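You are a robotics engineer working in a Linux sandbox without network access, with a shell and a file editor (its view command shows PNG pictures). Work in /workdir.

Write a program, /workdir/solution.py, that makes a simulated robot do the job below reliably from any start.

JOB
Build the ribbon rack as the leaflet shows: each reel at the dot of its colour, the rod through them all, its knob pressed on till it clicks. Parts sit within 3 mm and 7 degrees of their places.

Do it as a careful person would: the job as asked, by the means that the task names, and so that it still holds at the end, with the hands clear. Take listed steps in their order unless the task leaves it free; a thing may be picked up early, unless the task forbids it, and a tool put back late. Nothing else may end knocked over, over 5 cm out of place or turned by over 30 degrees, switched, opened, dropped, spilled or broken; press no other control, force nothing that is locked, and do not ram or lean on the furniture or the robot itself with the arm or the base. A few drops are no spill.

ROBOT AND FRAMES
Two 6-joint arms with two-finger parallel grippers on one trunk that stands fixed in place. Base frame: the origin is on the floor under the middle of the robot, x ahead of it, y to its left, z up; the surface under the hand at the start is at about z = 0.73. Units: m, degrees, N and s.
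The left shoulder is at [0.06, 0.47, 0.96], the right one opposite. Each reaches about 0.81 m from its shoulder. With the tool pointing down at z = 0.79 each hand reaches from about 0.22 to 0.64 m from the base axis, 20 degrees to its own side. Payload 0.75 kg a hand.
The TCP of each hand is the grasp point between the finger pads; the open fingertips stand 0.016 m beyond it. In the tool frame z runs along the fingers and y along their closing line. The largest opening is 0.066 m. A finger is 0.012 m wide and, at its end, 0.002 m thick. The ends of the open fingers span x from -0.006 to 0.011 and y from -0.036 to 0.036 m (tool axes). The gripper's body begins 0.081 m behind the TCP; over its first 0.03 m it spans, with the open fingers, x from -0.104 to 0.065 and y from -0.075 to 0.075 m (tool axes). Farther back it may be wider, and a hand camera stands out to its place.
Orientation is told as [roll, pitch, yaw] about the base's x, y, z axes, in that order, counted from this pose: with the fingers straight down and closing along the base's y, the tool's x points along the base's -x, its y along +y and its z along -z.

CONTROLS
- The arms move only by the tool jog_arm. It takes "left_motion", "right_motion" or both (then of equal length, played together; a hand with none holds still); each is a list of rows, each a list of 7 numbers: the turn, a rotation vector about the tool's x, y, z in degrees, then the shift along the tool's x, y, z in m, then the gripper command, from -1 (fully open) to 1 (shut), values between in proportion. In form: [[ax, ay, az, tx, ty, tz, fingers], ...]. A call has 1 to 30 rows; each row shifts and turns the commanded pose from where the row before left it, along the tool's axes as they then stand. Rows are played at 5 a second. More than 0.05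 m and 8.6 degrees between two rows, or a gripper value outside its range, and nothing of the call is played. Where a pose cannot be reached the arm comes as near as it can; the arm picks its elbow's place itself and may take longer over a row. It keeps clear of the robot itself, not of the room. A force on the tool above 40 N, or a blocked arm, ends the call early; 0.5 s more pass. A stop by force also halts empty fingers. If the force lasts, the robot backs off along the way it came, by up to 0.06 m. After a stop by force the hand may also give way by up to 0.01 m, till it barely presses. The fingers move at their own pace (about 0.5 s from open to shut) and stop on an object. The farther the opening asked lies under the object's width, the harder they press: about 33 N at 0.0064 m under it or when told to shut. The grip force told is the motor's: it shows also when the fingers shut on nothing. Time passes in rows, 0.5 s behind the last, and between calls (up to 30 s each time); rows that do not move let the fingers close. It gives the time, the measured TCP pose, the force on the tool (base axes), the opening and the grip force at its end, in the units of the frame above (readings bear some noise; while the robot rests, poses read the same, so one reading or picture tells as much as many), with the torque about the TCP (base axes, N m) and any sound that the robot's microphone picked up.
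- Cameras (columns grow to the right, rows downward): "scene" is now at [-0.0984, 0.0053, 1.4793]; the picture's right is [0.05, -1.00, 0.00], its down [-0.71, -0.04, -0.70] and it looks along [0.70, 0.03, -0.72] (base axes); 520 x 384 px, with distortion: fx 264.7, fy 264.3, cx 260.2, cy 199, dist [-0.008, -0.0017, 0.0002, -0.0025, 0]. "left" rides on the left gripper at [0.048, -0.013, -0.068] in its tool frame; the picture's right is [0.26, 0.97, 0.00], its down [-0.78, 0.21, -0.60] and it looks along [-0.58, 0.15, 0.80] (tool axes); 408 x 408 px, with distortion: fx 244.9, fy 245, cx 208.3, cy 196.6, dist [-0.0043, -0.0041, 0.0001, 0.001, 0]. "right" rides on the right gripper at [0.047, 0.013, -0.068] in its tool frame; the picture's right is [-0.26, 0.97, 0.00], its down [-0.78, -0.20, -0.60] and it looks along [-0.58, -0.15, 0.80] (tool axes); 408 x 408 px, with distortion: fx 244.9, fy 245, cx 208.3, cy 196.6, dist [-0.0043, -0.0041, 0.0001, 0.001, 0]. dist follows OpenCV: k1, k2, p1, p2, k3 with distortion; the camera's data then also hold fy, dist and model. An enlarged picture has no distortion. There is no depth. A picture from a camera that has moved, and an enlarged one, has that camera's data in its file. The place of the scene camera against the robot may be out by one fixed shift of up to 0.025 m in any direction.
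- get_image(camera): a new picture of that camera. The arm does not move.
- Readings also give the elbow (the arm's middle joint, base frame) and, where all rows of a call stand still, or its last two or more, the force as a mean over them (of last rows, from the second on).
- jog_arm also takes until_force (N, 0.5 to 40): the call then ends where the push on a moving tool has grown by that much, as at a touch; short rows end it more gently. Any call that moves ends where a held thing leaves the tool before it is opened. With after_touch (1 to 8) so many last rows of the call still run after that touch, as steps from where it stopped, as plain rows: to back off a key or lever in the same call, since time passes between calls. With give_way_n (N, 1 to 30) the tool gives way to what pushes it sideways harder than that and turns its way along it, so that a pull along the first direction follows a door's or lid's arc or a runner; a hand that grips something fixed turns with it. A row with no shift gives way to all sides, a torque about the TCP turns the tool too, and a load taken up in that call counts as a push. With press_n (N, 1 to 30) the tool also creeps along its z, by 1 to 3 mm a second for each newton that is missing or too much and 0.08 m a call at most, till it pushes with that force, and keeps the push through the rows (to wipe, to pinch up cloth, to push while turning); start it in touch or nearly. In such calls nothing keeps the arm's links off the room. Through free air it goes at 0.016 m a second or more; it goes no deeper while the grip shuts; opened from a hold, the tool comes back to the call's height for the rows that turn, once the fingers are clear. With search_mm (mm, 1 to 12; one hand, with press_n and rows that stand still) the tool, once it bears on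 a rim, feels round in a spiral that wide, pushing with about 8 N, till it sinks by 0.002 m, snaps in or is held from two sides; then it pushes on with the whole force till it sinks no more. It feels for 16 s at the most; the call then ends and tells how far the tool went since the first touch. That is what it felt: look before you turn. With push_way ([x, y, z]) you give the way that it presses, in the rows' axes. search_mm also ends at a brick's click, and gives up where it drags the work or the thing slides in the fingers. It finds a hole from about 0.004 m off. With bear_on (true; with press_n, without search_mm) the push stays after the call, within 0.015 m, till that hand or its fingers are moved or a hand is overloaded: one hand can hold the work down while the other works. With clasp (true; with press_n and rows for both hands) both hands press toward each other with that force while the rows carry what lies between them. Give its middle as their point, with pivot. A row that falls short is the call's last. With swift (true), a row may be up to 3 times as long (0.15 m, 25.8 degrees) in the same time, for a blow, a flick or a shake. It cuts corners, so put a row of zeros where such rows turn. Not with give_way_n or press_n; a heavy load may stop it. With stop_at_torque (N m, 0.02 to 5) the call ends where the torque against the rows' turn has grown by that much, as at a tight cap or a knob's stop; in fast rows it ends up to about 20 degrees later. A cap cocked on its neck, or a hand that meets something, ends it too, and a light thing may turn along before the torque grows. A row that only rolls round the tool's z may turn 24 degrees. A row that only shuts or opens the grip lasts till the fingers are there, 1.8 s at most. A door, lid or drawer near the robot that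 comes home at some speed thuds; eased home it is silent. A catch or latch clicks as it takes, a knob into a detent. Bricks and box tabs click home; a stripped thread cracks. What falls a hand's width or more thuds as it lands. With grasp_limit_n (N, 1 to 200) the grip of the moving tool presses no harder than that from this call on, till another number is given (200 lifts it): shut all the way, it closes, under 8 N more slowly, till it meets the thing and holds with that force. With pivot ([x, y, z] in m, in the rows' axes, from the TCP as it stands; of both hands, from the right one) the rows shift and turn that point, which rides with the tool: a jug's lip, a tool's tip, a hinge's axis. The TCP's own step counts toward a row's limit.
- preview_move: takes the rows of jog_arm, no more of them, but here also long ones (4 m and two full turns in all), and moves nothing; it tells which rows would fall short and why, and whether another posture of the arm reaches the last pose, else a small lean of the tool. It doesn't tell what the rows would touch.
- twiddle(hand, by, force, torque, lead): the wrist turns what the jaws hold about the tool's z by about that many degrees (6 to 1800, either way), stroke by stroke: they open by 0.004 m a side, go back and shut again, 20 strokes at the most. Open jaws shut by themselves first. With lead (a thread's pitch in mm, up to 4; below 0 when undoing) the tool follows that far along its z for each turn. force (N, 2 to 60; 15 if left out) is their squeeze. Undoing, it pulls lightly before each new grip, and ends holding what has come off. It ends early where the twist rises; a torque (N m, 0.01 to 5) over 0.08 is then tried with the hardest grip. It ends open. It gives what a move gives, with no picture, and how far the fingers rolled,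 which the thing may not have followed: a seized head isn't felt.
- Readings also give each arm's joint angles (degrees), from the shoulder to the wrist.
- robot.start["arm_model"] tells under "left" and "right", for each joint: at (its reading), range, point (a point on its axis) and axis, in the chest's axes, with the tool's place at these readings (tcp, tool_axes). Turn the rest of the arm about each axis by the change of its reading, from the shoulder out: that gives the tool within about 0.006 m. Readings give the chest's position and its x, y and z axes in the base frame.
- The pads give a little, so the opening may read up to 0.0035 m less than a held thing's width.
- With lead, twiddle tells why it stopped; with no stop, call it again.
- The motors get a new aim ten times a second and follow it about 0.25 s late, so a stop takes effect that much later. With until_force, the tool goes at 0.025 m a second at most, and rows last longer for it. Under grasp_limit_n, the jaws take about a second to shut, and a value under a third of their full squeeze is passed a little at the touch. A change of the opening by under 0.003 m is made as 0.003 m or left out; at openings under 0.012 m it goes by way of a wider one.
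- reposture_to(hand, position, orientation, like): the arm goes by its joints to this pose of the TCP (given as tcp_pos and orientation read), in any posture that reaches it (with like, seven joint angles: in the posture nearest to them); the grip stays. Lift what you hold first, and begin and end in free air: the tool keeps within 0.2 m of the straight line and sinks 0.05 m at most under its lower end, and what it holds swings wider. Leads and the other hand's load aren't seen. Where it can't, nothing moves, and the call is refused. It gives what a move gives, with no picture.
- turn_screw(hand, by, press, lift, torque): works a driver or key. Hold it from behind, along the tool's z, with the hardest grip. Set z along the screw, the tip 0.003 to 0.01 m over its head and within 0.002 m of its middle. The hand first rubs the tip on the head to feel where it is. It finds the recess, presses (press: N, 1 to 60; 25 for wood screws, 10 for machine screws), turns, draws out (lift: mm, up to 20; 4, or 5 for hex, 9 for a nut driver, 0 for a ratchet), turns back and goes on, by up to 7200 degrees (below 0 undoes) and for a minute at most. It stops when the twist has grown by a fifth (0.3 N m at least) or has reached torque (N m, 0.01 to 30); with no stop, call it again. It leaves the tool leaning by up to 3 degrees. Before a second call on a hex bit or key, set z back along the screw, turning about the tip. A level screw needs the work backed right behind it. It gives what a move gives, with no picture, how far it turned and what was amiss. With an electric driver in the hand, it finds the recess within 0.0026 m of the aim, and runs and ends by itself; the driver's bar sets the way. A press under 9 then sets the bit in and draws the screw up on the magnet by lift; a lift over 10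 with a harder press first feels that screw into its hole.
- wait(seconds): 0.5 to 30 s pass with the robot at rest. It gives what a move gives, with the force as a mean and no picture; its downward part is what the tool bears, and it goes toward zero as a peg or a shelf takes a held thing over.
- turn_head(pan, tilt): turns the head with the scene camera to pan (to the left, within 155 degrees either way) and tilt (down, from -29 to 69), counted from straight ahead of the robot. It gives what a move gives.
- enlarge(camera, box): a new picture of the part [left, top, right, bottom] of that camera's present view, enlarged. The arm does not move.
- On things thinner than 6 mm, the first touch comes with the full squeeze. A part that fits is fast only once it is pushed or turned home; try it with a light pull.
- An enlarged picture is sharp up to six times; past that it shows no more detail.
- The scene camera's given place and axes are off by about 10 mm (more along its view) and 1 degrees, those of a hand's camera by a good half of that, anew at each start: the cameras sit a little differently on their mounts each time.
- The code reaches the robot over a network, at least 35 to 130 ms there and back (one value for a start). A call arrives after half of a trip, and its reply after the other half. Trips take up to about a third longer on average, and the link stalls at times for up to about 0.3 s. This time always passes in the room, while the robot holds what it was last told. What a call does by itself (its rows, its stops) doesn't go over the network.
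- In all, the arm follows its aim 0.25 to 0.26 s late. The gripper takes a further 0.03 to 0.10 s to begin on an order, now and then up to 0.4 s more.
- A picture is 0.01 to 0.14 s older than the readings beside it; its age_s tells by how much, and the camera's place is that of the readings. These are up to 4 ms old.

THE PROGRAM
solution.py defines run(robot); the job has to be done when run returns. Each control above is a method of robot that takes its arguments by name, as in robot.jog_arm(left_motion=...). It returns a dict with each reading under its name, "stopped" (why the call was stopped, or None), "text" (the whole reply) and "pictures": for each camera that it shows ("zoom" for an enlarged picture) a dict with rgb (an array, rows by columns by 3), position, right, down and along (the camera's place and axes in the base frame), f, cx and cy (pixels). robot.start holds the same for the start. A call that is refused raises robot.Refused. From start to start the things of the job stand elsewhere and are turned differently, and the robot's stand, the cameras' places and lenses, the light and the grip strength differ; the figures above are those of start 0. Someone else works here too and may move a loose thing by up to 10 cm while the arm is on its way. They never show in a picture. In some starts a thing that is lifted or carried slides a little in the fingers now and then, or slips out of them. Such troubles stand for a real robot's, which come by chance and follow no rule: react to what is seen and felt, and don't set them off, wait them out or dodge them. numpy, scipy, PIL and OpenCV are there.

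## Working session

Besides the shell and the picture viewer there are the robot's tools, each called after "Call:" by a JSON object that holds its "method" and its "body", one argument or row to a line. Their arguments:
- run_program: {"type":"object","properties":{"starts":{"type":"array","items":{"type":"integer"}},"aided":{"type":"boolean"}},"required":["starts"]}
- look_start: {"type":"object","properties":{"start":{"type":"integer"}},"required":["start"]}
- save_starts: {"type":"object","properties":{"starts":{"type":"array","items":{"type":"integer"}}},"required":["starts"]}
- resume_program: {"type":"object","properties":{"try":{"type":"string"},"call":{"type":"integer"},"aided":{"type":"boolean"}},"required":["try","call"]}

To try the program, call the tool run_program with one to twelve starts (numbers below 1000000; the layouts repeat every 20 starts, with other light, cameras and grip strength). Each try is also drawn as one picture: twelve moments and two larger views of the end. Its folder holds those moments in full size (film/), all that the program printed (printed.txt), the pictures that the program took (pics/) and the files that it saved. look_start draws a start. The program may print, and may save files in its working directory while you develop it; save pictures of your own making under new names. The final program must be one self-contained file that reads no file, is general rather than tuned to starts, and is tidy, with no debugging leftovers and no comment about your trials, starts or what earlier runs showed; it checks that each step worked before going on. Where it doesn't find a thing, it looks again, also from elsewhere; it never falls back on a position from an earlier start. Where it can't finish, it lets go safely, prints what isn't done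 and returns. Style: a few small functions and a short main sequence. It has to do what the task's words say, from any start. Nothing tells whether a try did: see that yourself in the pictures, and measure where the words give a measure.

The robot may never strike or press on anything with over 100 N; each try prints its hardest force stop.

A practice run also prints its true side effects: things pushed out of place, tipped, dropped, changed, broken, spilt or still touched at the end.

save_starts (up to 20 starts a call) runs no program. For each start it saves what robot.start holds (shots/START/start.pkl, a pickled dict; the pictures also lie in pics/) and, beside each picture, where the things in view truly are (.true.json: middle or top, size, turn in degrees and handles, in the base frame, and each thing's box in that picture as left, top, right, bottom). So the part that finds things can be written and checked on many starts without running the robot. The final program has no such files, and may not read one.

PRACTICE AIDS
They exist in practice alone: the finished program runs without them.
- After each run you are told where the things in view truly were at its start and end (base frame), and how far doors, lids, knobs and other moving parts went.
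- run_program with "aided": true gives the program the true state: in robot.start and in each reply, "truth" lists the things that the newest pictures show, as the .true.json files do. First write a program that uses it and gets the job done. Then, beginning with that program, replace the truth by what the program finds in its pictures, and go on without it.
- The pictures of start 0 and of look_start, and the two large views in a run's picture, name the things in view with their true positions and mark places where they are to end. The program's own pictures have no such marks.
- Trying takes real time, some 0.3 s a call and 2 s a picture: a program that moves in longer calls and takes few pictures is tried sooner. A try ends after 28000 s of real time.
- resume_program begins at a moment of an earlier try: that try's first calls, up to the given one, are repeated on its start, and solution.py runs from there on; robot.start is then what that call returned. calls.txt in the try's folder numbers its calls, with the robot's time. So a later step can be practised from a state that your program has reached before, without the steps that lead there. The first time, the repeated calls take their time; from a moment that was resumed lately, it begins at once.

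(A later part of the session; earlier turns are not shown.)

View /workdir/pics/m1.png

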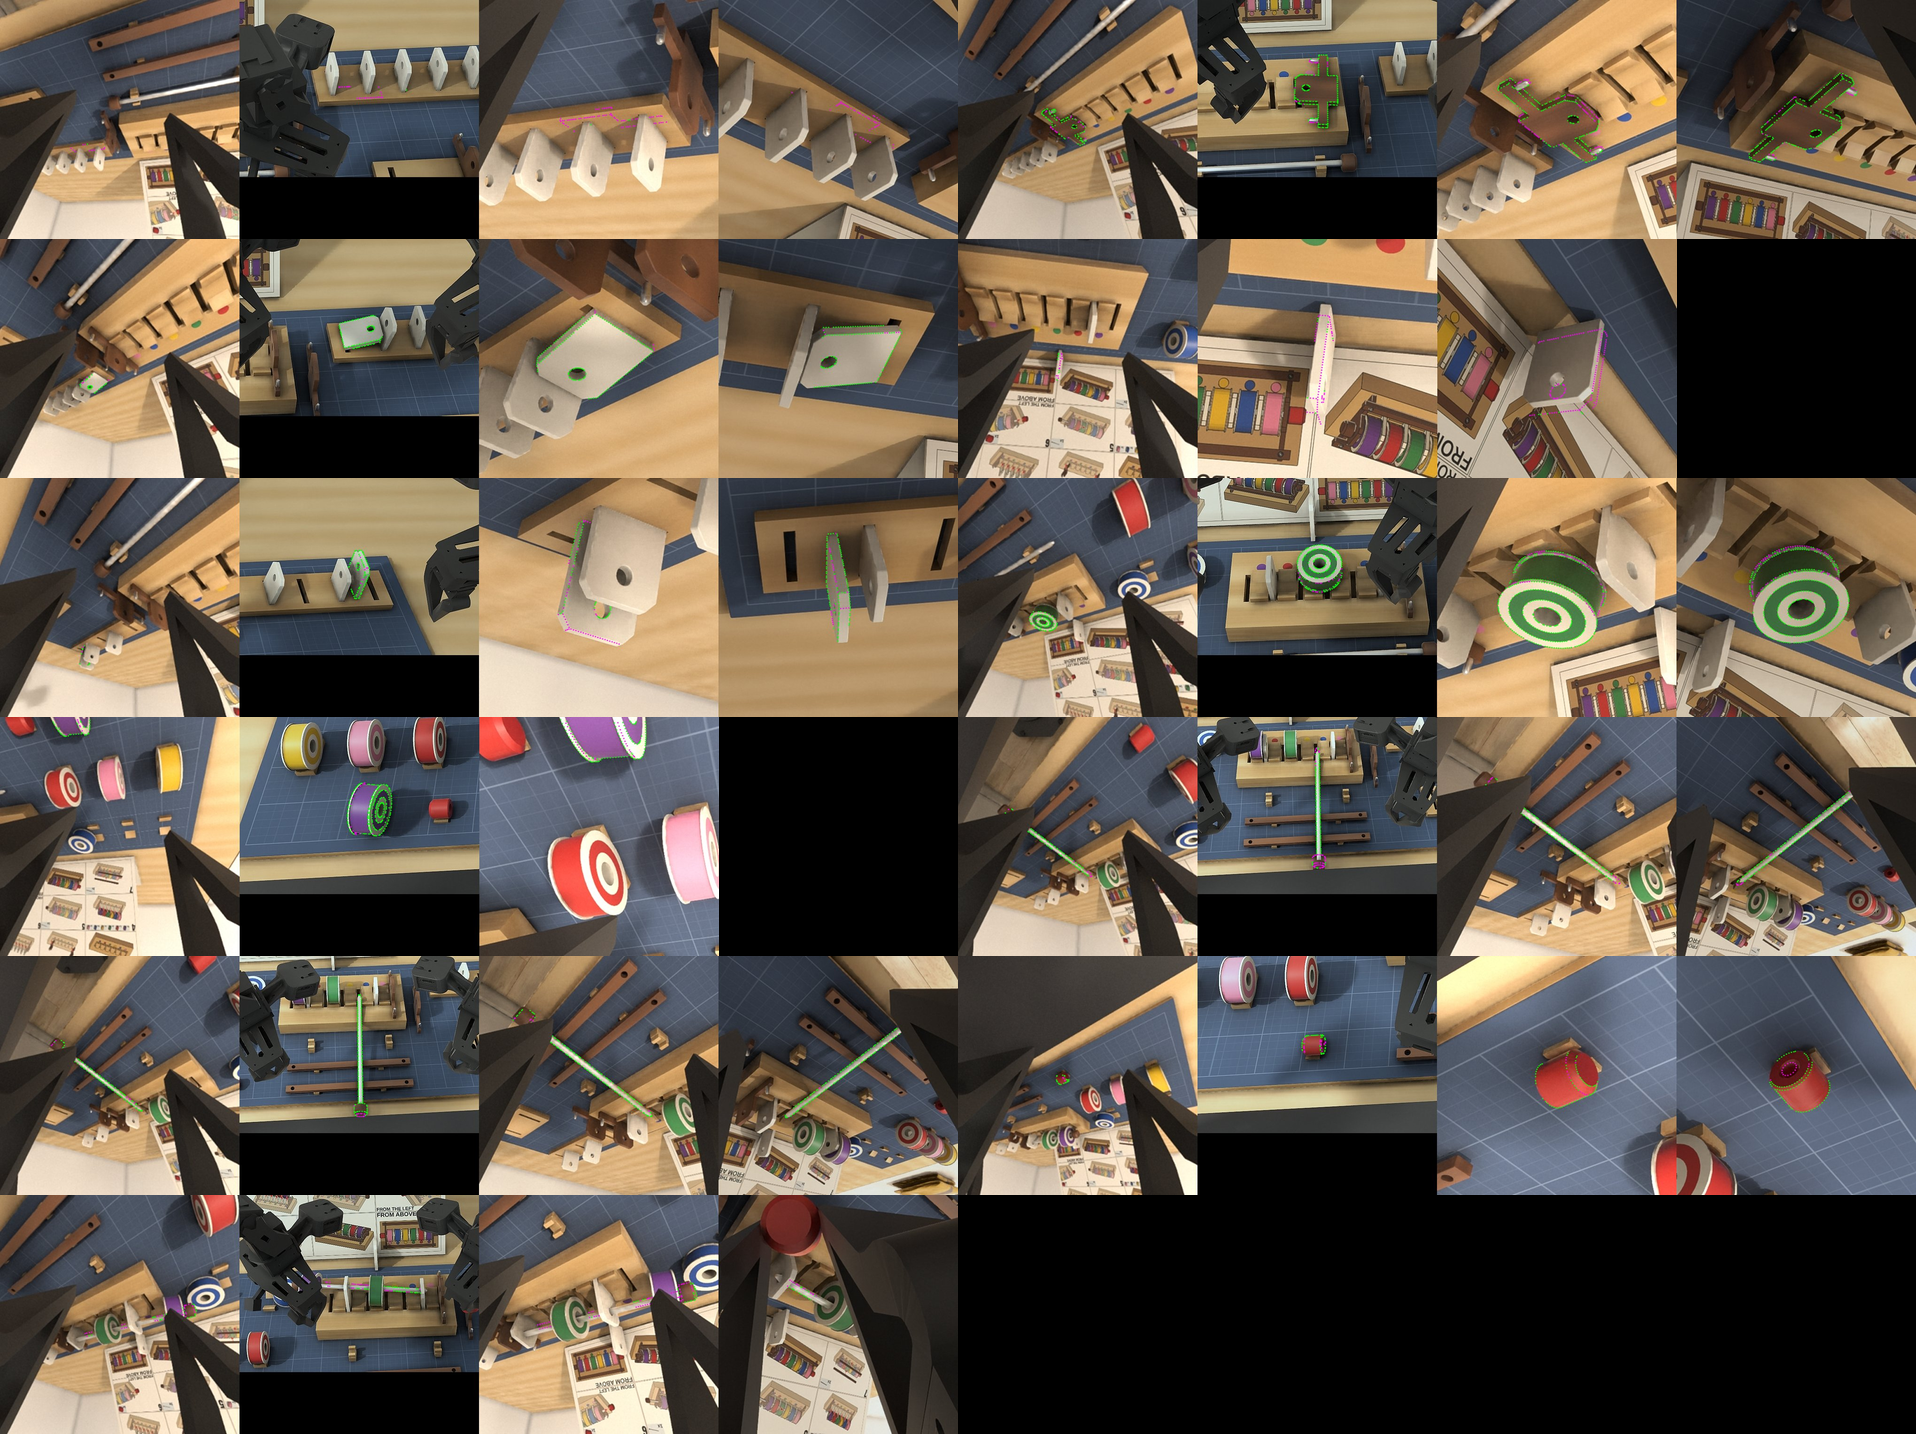

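```bash
cd /workdir && wc -l src/* && cat build.sh d.sh && cat src/a_head.py src/b_shapes.py src/c_kit.py
```

```text
  101 src/a_head.py
  140 src/b_shapes.py
  179 src/c_kit.py
  271 src/d_vision.py
  234 src/e_arm.py
  177 src/f_eyes.py
   90 src/g_plan.py
  359 src/h_moves.py
  140 src/z_main.py
 1691 total
#!/bin/sh
# usage: build.sh [tail file]  (default: src/z_main.py)
cd /workdir; cat src/[a-y]_*.py ${1:-src/z_main.py} > solution.py; python3 -m py_compile solution.py
#!/bin/sh
cd /workdir; cat ${1:-src/z_main.py} exp/debug.py > /tmp/t.py; ./build.sh /tmp/t.py
"""Builds the ribbon rack: ends, dividers, reels, rod, knob and rails, in the leaflet's order.

The arms' own readings are too coarse for the fits, so every grasp and placement is steered by
eye: 3-D models of the mat, the parts and the fingers are fitted to the edges in the pictures.
Lengths are in millimetres and angles in degrees, except where the robot's controls are called.
"""
from collections import Counter, namedtuple
from contextlib import contextmanager, suppress
from functools import cache
from itertools import product

import cv2
import numpy as np
from scipy.ndimage import binary_erosion
from scipy.optimize import linear_sum_assignment
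from scipy.spatial import ConvexHull
from scipy.spatial.transform import Rotation

X, Y, Z = np.eye(3)
RANDOM = np.random.default_rng(0)


class Stuck(Exception):
    """A step could not be done."""


class Missing(Exception):
    """A thing is not where it was thought to be."""

    def __init__(self, thing):
        super().__init__(thing.name)
        self.thing = thing


# ---------------------------------------------------------------- poses

def pose(at=(0, 0, 0), turn=(0, 0, 0)):
    """A 4 x 4 pose from a position and a rotation vector."""
    T = np.eye(4)
    T[:3, :3] = cv2.Rodrigues(np.radians(np.array(turn, float)))[0]
    T[:3, 3] = at
    return T


def turned(axis, angle):
    return pose(turn=np.asarray(axis) * angle)


def raised(T, height):
    return pose(height * Z) @ T


def backed(T, way):
    return T @ pose(-way * Z)


def inverse(T):
    out = np.eye(4)
    out[:3, :3] = T[:3, :3].T
    out[:3, 3] = -T[:3, :3].T @ T[:3, 3]
    return out


def carry(T, points):
    return np.asarray(points, float) @ T[:3, :3].T + T[:3, 3]


def twist(T):
    """Position and rotation vector of a pose, as six numbers."""
    return np.r_[T[:3, 3], Rotation.from_matrix(T[:3, :3]).as_rotvec(degrees=True)]


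def poses_from(steps):
    """Poses from rows of six numbers: position and rotation vector."""
    poses = np.tile(np.eye(4), (len(steps), 1, 1))
    poses[:, :3, :3] = Rotation.from_rotvec(steps[:, 3:], degrees=True).as_matrix()
    poses[:, :3, 3] = steps[:, :3]
    return poses


def variations(*ranges):
    """Poses for all combinations of six ranges, each given as (half its width, its step) or 0."""
    axes = [np.arange(-r[0], r[0] + 1e-6, r[1]) if r else [0.0] for r in ranges]
    return poses_from(np.stack(np.meshgrid(*axes), -1).reshape(-1, 6))


def between(A, B, share):
    step = twist(inverse(A) @ B) * share
    return A @ pose(step[:3], step[3:])


def apart(A, B):
    """The distance and the angle between two poses."""
    step = twist(inverse(A) @ B)
    return np.linalg.norm(step[:3]), np.linalg.norm(step[3:])


def unit(v):
    return v / np.maximum(np.linalg.norm(v, axis=-1, keepdims=True), 1e-9)


# ---------------------------------------------------------------- shapes

PAINTS = {
    'unknown': (128, 128, 128), 'hole': (128, 128, 128), 'dot': (128, 128, 128), 'mat': (72, 88, 122),
    'wood': (225, 178, 120), 'brown': (135, 82, 55), 'black': (42, 38, 38), 'slot': (85, 60, 35),
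    'white': (220, 210, 200), 'steel': (205, 200, 200), 'red': (205, 52, 48), 'pink': (235, 145, 185),
    'yellow': (230, 180, 50), 'green': (55, 140, 80), 'blue': (45, 85, 175), 'purple': (125, 68, 165),
}
PAINT_NAMES = list(PAINTS)
PAINT_LOGS = np.log(np.array(list(PAINTS.values())) + 25)
UNKNOWN, HOLE, DOT, MAT, WOOD, BROWN, BLACK = range(7)


class Solid:
    """A convex piece of one colour, with points along its edges."""

    def __init__(self, corners, paint, spacing=1.5):
        corners = np.array(corners, float)
        hull = ConvexHull(corners)
        self.paint = PAINT_NAMES.index(paint)
        self.corners = corners[hull.vertices]
        self.planes = hull.equations[np.unique(hull.equations.round(4) + 0.0, axis=0, return_index=True)[1]]
        self.middle = (corners.min(0) + corners.max(0)) / 2
        self.radius = np.linalg.norm(corners - self.middle, axis=1).max()
        edges = []
        for i, face in enumerate(hull.simplices):
            for k, j in enumerate(hull.neighbors[i]):
                first, second = hull.equations[i, :3], hull.equations[j, :3]
                if j < i or first @ second > 0.9999:
                    continue
                a, b = corners[np.delete(face, k)]
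                length = np.linalg.norm(b - a)
                if length > 0.5:
                    n = int(np.ceil(length / spacing))
                    points = a + np.outer((np.arange(n) + 0.5) / n, b - a)
                    edges.append(np.c_[points, np.tile(np.r_[(b - a) / length, first, second], (n, 1))])
        self.edges = np.vstack(edges)
        self.cloud = np.vstack([self.corners, self.edges[:, :3]])
        self.cloud = self.cloud[np.unique(np.floor(self.cloud / 4), axis=0, return_index=True)[1]]

    def hit(self, eye, rays):
        """Distances along the rays to the solid, and the faces that they meet."""
        slope = rays @ self.planes[:, :3].T
        with np.errstate(divide='ignore', invalid='ignore'):
            t = -(self.planes[:, :3] @ eye + self.planes[:, 3]) / slope
        entries = np.where(slope < 0, t, -np.inf)
        face = entries.argmax(1)
        near = entries[np.arange(len(rays)), face]
        far = np.where(slope >= 0, t, np.inf).min(1)
        return np.where((near < far) & (near > 0), near, np.inf), face


def box(xs, ys, zs, paint, spacing=1.5):
    return Solid([(x, y, z) for x in xs for y in ys for z in zs], paint, spacing)


def prism(outline, ys, paint):
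    """An outline in x and z, drawn out along y."""
    return Solid([(x, y, z) for x, z in outline for y in ys], paint)


def lathe(profile, paint, axis='y', at=(0, 0, 0), sides=32):
    """A round piece from (place along the axis, radius) pairs."""
    a = (np.arange(sides) + 0.5) * 2 * np.pi / sides
    grow = 2 / (1 + np.cos(np.pi / sides))
    points = np.vstack([np.c_[r * grow * np.cos(a), np.full(sides, s), r * grow * np.sin(a)] for s, r in profile])
    return Solid((points if axis == 'y' else points[:, [0, 2, 1]]) + at, paint)


class Body:
    """A rigid thing that rides on its parent."""

    def __init__(self, name, solids=(), parent=None, local=None):
        self.name, self.parent = name, parent
        self.local = np.eye(4) if local is None else local
        self.solids = list(solids)
        drawn = [s.edges for s in self.solids if s.paint != UNKNOWN]
        self.edges = np.vstack(drawn) if drawn else np.zeros((0, 12))
        self.middles = np.array([s.middle for s in self.solids]).reshape(-1, 3)
        self.radii = np.array([s.radius for s in self.solids])

    @property
    def world(self):
        return self.local if self.parent is None else self.parent.world @ self.local

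    def within(self, other):
        return inverse(other.world) @ self.world

    def ride_on(self, parent):
        self.local, self.parent = self.within(parent), parent

    def rides_on(self, other):
        return self is other or (self.parent is not None and self.parent.rides_on(other))


def cast(bodies, frame, rays):
    """Distance, paint, face normal and id of the solids that rays from a frame's origin meet."""
    rays = unit(rays)
    depth, normal = np.full(len(rays), np.inf), np.zeros((len(rays), 3))
    paint, owner = np.full(len(rays), UNKNOWN), np.zeros(len(rays), np.int64)
    for body in bodies:
        T = inverse(body.world) @ frame
        eye, local = T[:3, 3], rays @ T[:3, :3].T
        offsets = body.middles - eye
        grazing = (offsets ** 2).sum(1) - body.radii ** 2
        near = offsets @ local.T > np.where(grazing > 0, np.sqrt(np.abs(grazing)), -np.inf)[:, None]
        for solid, mask in zip(body.solids, near):
            which = np.flatnonzero(mask)
            if len(which):
                t, face = solid.hit(eye, local[which])
                closer = t < depth[which]
                which = which[closer]
                depth[which], paint[which], owner[which] = t[closer], solid.paint, id(solid)
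                normal[which] = solid.planes[face[closer], :3] @ T[:3, :3]
    return depth, paint, normal, owner


class Bulk:
    """Bodies frozen in one frame, to measure how near they come to others."""

    def __init__(self, bodies, frame=np.eye(4)):
        placed = [(inverse(frame) @ body.world, solid) for body in bodies for solid in body.solids]
        self.planes = [solid.planes @ inverse(T) for T, solid in placed]
        self.middles = np.array([carry(T, solid.middle) for T, solid in placed])
        self.radii = np.array([solid.radius for _, solid in placed])
        self.corners = np.vstack([carry(T, solid.corners[::len(solid.corners) // 24 + 1]) for T, solid in placed])
        self.cloud = np.vstack([carry(T, solid.cloud) for T, solid in placed])

    def distance(self, points, most):
        squares = (points ** 2).sum(1) - 2 * self.middles @ points.T + (self.middles ** 2).sum(1)[:, None]
        near = squares < (self.radii[:, None] + most) ** 2
        for k in np.flatnonzero(near.any(1)):
            most = min(most, (points[near[k]] @ self.planes[k][:, :3].T + self.planes[k][:, 3]).max(1).min())
        return most

    def gap(self, T, other, most=12):
        """The distance to the other bulk when this one's frame is at T, up to `most`."""
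        return self.distance(carry(inverse(T), other.cloud), other.distance(carry(T, self.corners), most))


# ---------------------------------------------------------------- the kit

MAT_HEIGHT = 739.0
SLOT_PITCH, SLOT_FLOOR, BASE_TOP, AXLE = 34.0, 20.0, 32.0, 60.0
ROD_TIP, ROD_NECK, ROD_BUTT = 122.0, -104.0, -122.0
REEL_STANDS = [(x, y) for x in (-40.5, 84.5) for y in (230.3, 305.3, 380.3)]
COLOURS = [PAINT_NAMES.index(name) for name in ('red', 'pink', 'yellow', 'blue', 'purple', 'green')]


def plate_shape(paint):
    outline = [(-22, 0), (22, 0), (22, 48), (16, 54), (-16, 54), (-22, 48)]
    return [prism(outline, (-3, 3), paint), lathe([(-3.05, 4.9), (3.05, 4.9)], 'hole', at=(0, 0, 40), sides=20)]


def end_shape():
    pins = [lathe([(24, 2.5), (33, 2.5), (36, 1.2)], 'steel', 'z', (x, 0, 0), 12) for x in (-50, 50)]
    return plate_shape('brown') + [box((-58, 58), (-3, 3), (12.6, 24), 'brown')] + pins


def reel_shape():
    flanges = [lathe([(y * 12, 28), (y * 10.4, 28)], 'white') for y in (-1, 1)]
    rings = [lathe([(-12 - out, r), (12 + out, r)], paint)
             for out, r, paint in ((0.04, 21.9, 'dot'), (0.08, 14, 'white'), (0.12, 8, 'hole'))]
    return flanges + [lathe([(-10.4, 26.7), (10.4, 26.7)], 'dot')] + rings


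def rod_shape():
    return [lathe([(ROD_NECK, 3.7), (ROD_TIP - 6, 3.7), (ROD_TIP, 1.4)], 'steel', sides=16),
            lathe([(ROD_BUTT, 8.5), (ROD_BUTT + 3, 11), (ROD_NECK - 2, 11), (ROD_NECK, 9)], 'brown', sides=24)]


def knob_shape():
    return [lathe([(-11, 10), (-10, 11), (8, 11), (11, 8)], 'red', sides=24),
            lathe([(-11.05, 3.7), (0, 3.7)], 'black', sides=16)]


def rail_shape():
    holes = [lathe([(-4.05, 3.5), (4.05, 3.5)], 'hole', 'z', (0, y, 0), 16) for y in (-102, 102)]
    return [box((-6, 6), (-114, 114), (-4, 4), 'brown')] + holes


def base_shape():
    """The base, with a row of dots on either side; the pictures tell which of the two rows is there."""
    solids = [box((-62, 62), (-125, 125), (2, BASE_TOP), 'wood')]
    solids += [box((-22.3, 22.3), slot_y(k) + np.array([-3.3, 3.3]), (31.9, 32.05), 'slot') for k in range(7)]
    for y in slot_y(np.arange(6) + 0.5):
        solids += [lathe([(31.9, 6.5), (32.05, 6.5)], 'dot', 'z', (x, y, 0), 20) for x in (-34, 34)]
        solids += [prism([(s * 9.5, 32), (s * 24, 32), (s * 24, 39.3), (s * 20.8, 39.3)], (y - 11, y + 11), 'wood')
                   for s in (-1, 1)]
    return solids


def slot_y(k):
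    return (k - 3) * SLOT_PITCH


def mat_body():
    """The mat with its grid; the origin is in the middle of its top."""
    layers = ((-0.8, 0), 'mat'), ((-9, -0.8), 'wood')
    mat = Body('mat', [box((-164.7, 164.7), (-439.7, 439.7), zs, paint, 3) for zs, paint in layers],
               local=pose((400, 0, MAT_HEIGHT)))
    grid = [(x, y, 0, *Y, *Z, *Z) for x in range(-150, 151, 50) for y in range(-424, 425, 3)]
    grid += [(x, y, 0, *X, *Z, *Z) for y in range(-425, 426, 50) for x in range(-149, 150, 3)]
    mat.edges = np.vstack([mat.edges, grid])
    return mat


def holders_shape():
    solids = [box((63.2, 127.2), (-411.8, -179.8), (0, 10), 'wood'), box((-101.8, -37.8), (-359.9, -229.9), (0, 10), 'wood')]
    solids += [box((-62, -38), (y - 7, y + 7), (0, 18), 'unknown') for y in (-76, 70)]
    solids += [box((x - 11, x + 11), (y - 6, y + 6), (0, 12), 'unknown') for x in (-97.7, -141.9) for y in (-60, 60)]
    solids += [box((x - 22, x + 22), (y - 12, y + 12), (0, 7), 'unknown') for x, y in REEL_STANDS]
    return solids + [box((-138, -110), (201, 221), (0, 5), 'unknown')]


FINGERS_DOWN = np.diag([-1.0, 1.0, -1.0, 1.0])
Grip = namedtuple('Grip', 'pose across opening cost')


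def post(at, heading, tilt):
    """A hand's pose with the fingers tilted from straight down toward the heading."""
    return pose(at) @ turned(Z, heading) @ turned(Y, -tilt) @ FINGERS_DOWN


def grip(point, depth, heading, tilt, widths, cost, roll=np.eye(4)):
    """The fingertips `depth` beyond a point of a part; at heading 0 they close along the part's y."""
    return Grip(pose(point) @ roll @ post((0, 0, 0), heading, tilt) @ pose((-2.8, 0, depth - 16)), *widths, cost)


# For each kind of part: the grips to fit it with, and further ones to pick it up however it has fallen.
PLATE_GRIPS = [grip((0, 0, 30), 0, 0, t, (6, 20), ((t - 35) / 25) ** 2) for t in (0, 10, 20, 28, 35, 42, 50, 57)]
PLATE_SPARE = [grip((0, 0, 32), 0, 0, t, (6, 20), 1) for t in (-70, -45, -20, 70)]
PLATE_SPARE += [grip((0, 0, 27), 0, 0, t, (6, 20), 2) for t in (-135, -100, 100, 135, 180)]
PLATE_SPARE += [grip((0, 0, z), 1.6 - 4.4 * np.cos(np.radians(t)), 90, s * t, (44, 56), 1) for z in (41, 33)
                for s in (-1, 1) for t in (38, 45, 52, 60, 68, 78, 90)]
REEL_GRIPS = [grip((0, 0, 0), 8, 90, t, (54, 66), ((t - 10) / 40) ** 2) for t in range(-40, 41, 8)]
REEL_SPARE = [grip((0, 0, 0), 4, 90, s * t, (54, 66), 1) for s in (-1, 1) for t in (48, 56, 64, 72, 80, 90)]
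REEL_SPARE += [grip((0, 0, 20), 6, 0, 0, (24, 36), 1)]
ROD_GRIPS = [grip((0, -115, 0), 7, 90, t, (22, 32), ((t - 25) / 20) ** 2) for t in (5, 12, 18, 25, 32, 40)]
ROD_SPARE = [grip((0, y, 0), 2, 90, t, (7, 18), 1) for y in (-85, -30, 30) for t in (-25, 0, 25)]
BACKING_GRIPS = [grip((0, -116, 0), 5, 90, t, (22, 32), ((t - 60) / 20) ** 2) for t in (30, 40, 50, 60)]
KNOB_GRIPS = [grip((0, 1, 0), 3, -90, t, (22, 32), ((t - 45) / 20) ** 2) for t in (15, 25, 35, 40, 45, 55, 65)]
KNOB_SPARE = [grip((0, 0, 0), 3, -90, t, (22, 32), 1) for t in (-90, -70, -55, -45, -30, -15, 0, 78, 90)]
RAIL_GRIPS = [grip((0, y, 0), 3 - t / 20, 90, t, (12, 18), (y / 90) ** 2 + (t / 40) ** 2 + lean / 5, turned(Y, lean))
              for y in (0, -40, -78, -105) for t in (0, 15, 25, 35, 42) for lean in (0, 8)]
RAIL_SPARE = [grip((0, y, 0), 3, 90, t, (8, 18), 1, turned(Y, 90)) for y in (0, -40, -78) for t in (-20, 0, 20)]


class Part(Body):
    """A piece of the kit, with the ways to hold it and the turns that leave it looking the same."""

    def __init__(self, name, solids, mat, at, grips=(), spare=(), spins=1, reversible=True):
        super().__init__(name, solids, mat, pose(at))
        self.grips, self.spare = grips, spare
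        self.corners = np.vstack([solid.corners for solid in solids])
        self.middle, self.size = (self.corners.min(0) + self.corners.max(0)) / 2, np.ptp(self.corners, axis=0).max()
        self.turns = np.array([turned(Y, 360 * k / spins) @ turned(Z, 180 * n)
                               for k in range(spins) for n in range(1 + reversible)])

    def miss(self, place):
        """How far the part is from a place, as shift and turn, taken in the nearest of its like poses."""
        misses = self.within(place) @ self.turns
        return twist(misses[np.trace(misses, axis1=1, axis2=2).argmax()])

    def sits(self, place, shift=4.0, turn=7.0):
        miss = np.abs(self.miss(place))
        return miss[:3].max() < shift and miss[3:].max() < turn

    def skin(self):
        """Points spread over the part's surface, each with its normal and its paint."""
        alone, rows = [Body(self.name, self.solids)], []
        for turn in Rotation.random(120, RANDOM).as_rotvec(degrees=True):
            frame = pose(self.middle, turn) @ pose(-3000 * Z)
            rays = unit(np.c_[RANDOM.uniform(-0.6, 0.6, (1500, 2)) * self.size, np.full(1500, 3000)])
            depth, paint, normal, _ = cast(alone, frame, rays)
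            hit = paint > DOT
            rows.append(np.c_[carry(frame, rays[hit] * depth[hit, None]), normal[hit] @ frame[:3, :3].T, paint[hit]])
        return RANDOM.permutation(np.vstack(rows))[:4000].astype(np.float32)


class Kit:
    """Every thing of the job, first where the mat's holders would have it."""

    def __init__(self):
        self.mat = mat = mat_body()
        leaflet = prism([(200, -9), (330, -9), (330, 260), (290, 260)], (-290, 290), 'unknown')
        self.table = Body('table', [box((-185, 200), (-470, 460), (-40, -9), 'wood', 500), leaflet], mat)
        self.holders = Body('holders', holders_shape(), mat)
        self.base = Part('base', base_shape(), mat, (70, 0, 0), reversible=False)
        self.ends = [Part('end', end_shape(), mat, (-69.8, y, 0), PLATE_GRIPS, PLATE_SPARE) for y in (-249.9, -339.9)]
        self.dividers = [Part('divider', plate_shape('white'), mat, (95.2, -199.8 - 48 * k, 0), PLATE_GRIPS, PLATE_SPARE)
                         for k in range(5)]
        self.reels = [Part('reel', reel_shape(), mat, (x, y, 28), REEL_GRIPS, REEL_SPARE, 48) for x, y in REEL_STANDS]
        self.rod = Part('rod', rod_shape(), mat, (-50.4, -0.5, 16), ROD_GRIPS, ROD_SPARE, 36, False)
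        self.knob = Part('knob', knob_shape(), mat, (-124, 211.4, 11), KNOB_GRIPS, KNOB_SPARE, 36, False)
        self.knob.clicked = False
        self.rails = [Part('rail', rail_shape(), mat, (x, 0, 11), RAIL_GRIPS, RAIL_SPARE, 2) for x in (-97.7, -141.9)]
        self.parts = self.ends + self.dividers + self.reels + [self.rod, self.knob] + self.rails
        self.things = [mat, self.holders, self.base] + self.parts

    def on_base(self, x, y, z, turn=0):
        return Body('place', (), self.base, turned(Z, turn) @ pose((x, y, z)))


def finger_shape(side):
    """One finger, with its tip's inner face at y = 0."""
    corners = [(x, y, 16) for x in (-2.1, 7.8) for y in (-0.1, 1.7)]
    corners += [(19, 5.8, -45.6), (19.9, 29.5, -46.1), (-23.3, 5.8, -42.6), (-23.3, 29.5, -42.6)]
    return [Solid(np.array(corners) * (1, side, 1), 'black', 1.0),
            lathe([(side * 7, 13), (side * 34, 13)], 'unknown', at=(17, 0, -49), sides=10),
            box((-25, 22), (side * 7, side * 40), (-81, -42), 'unknown')]


def palm_shape():
    """The gripper's body, its bracket, the camera and the wrist, in the tool's frame."""
    return [box((-30, 35), (-75, 75), (-150, -81), 'unknown'), box((-106, -30), (-26, 26), (-150, -81), 'unknown'),
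            box((35, 66), (-30, 30), (-105, -60), 'unknown'), box((-35, 35), (-35, 35), (-235, -150), 'unknown')]
```

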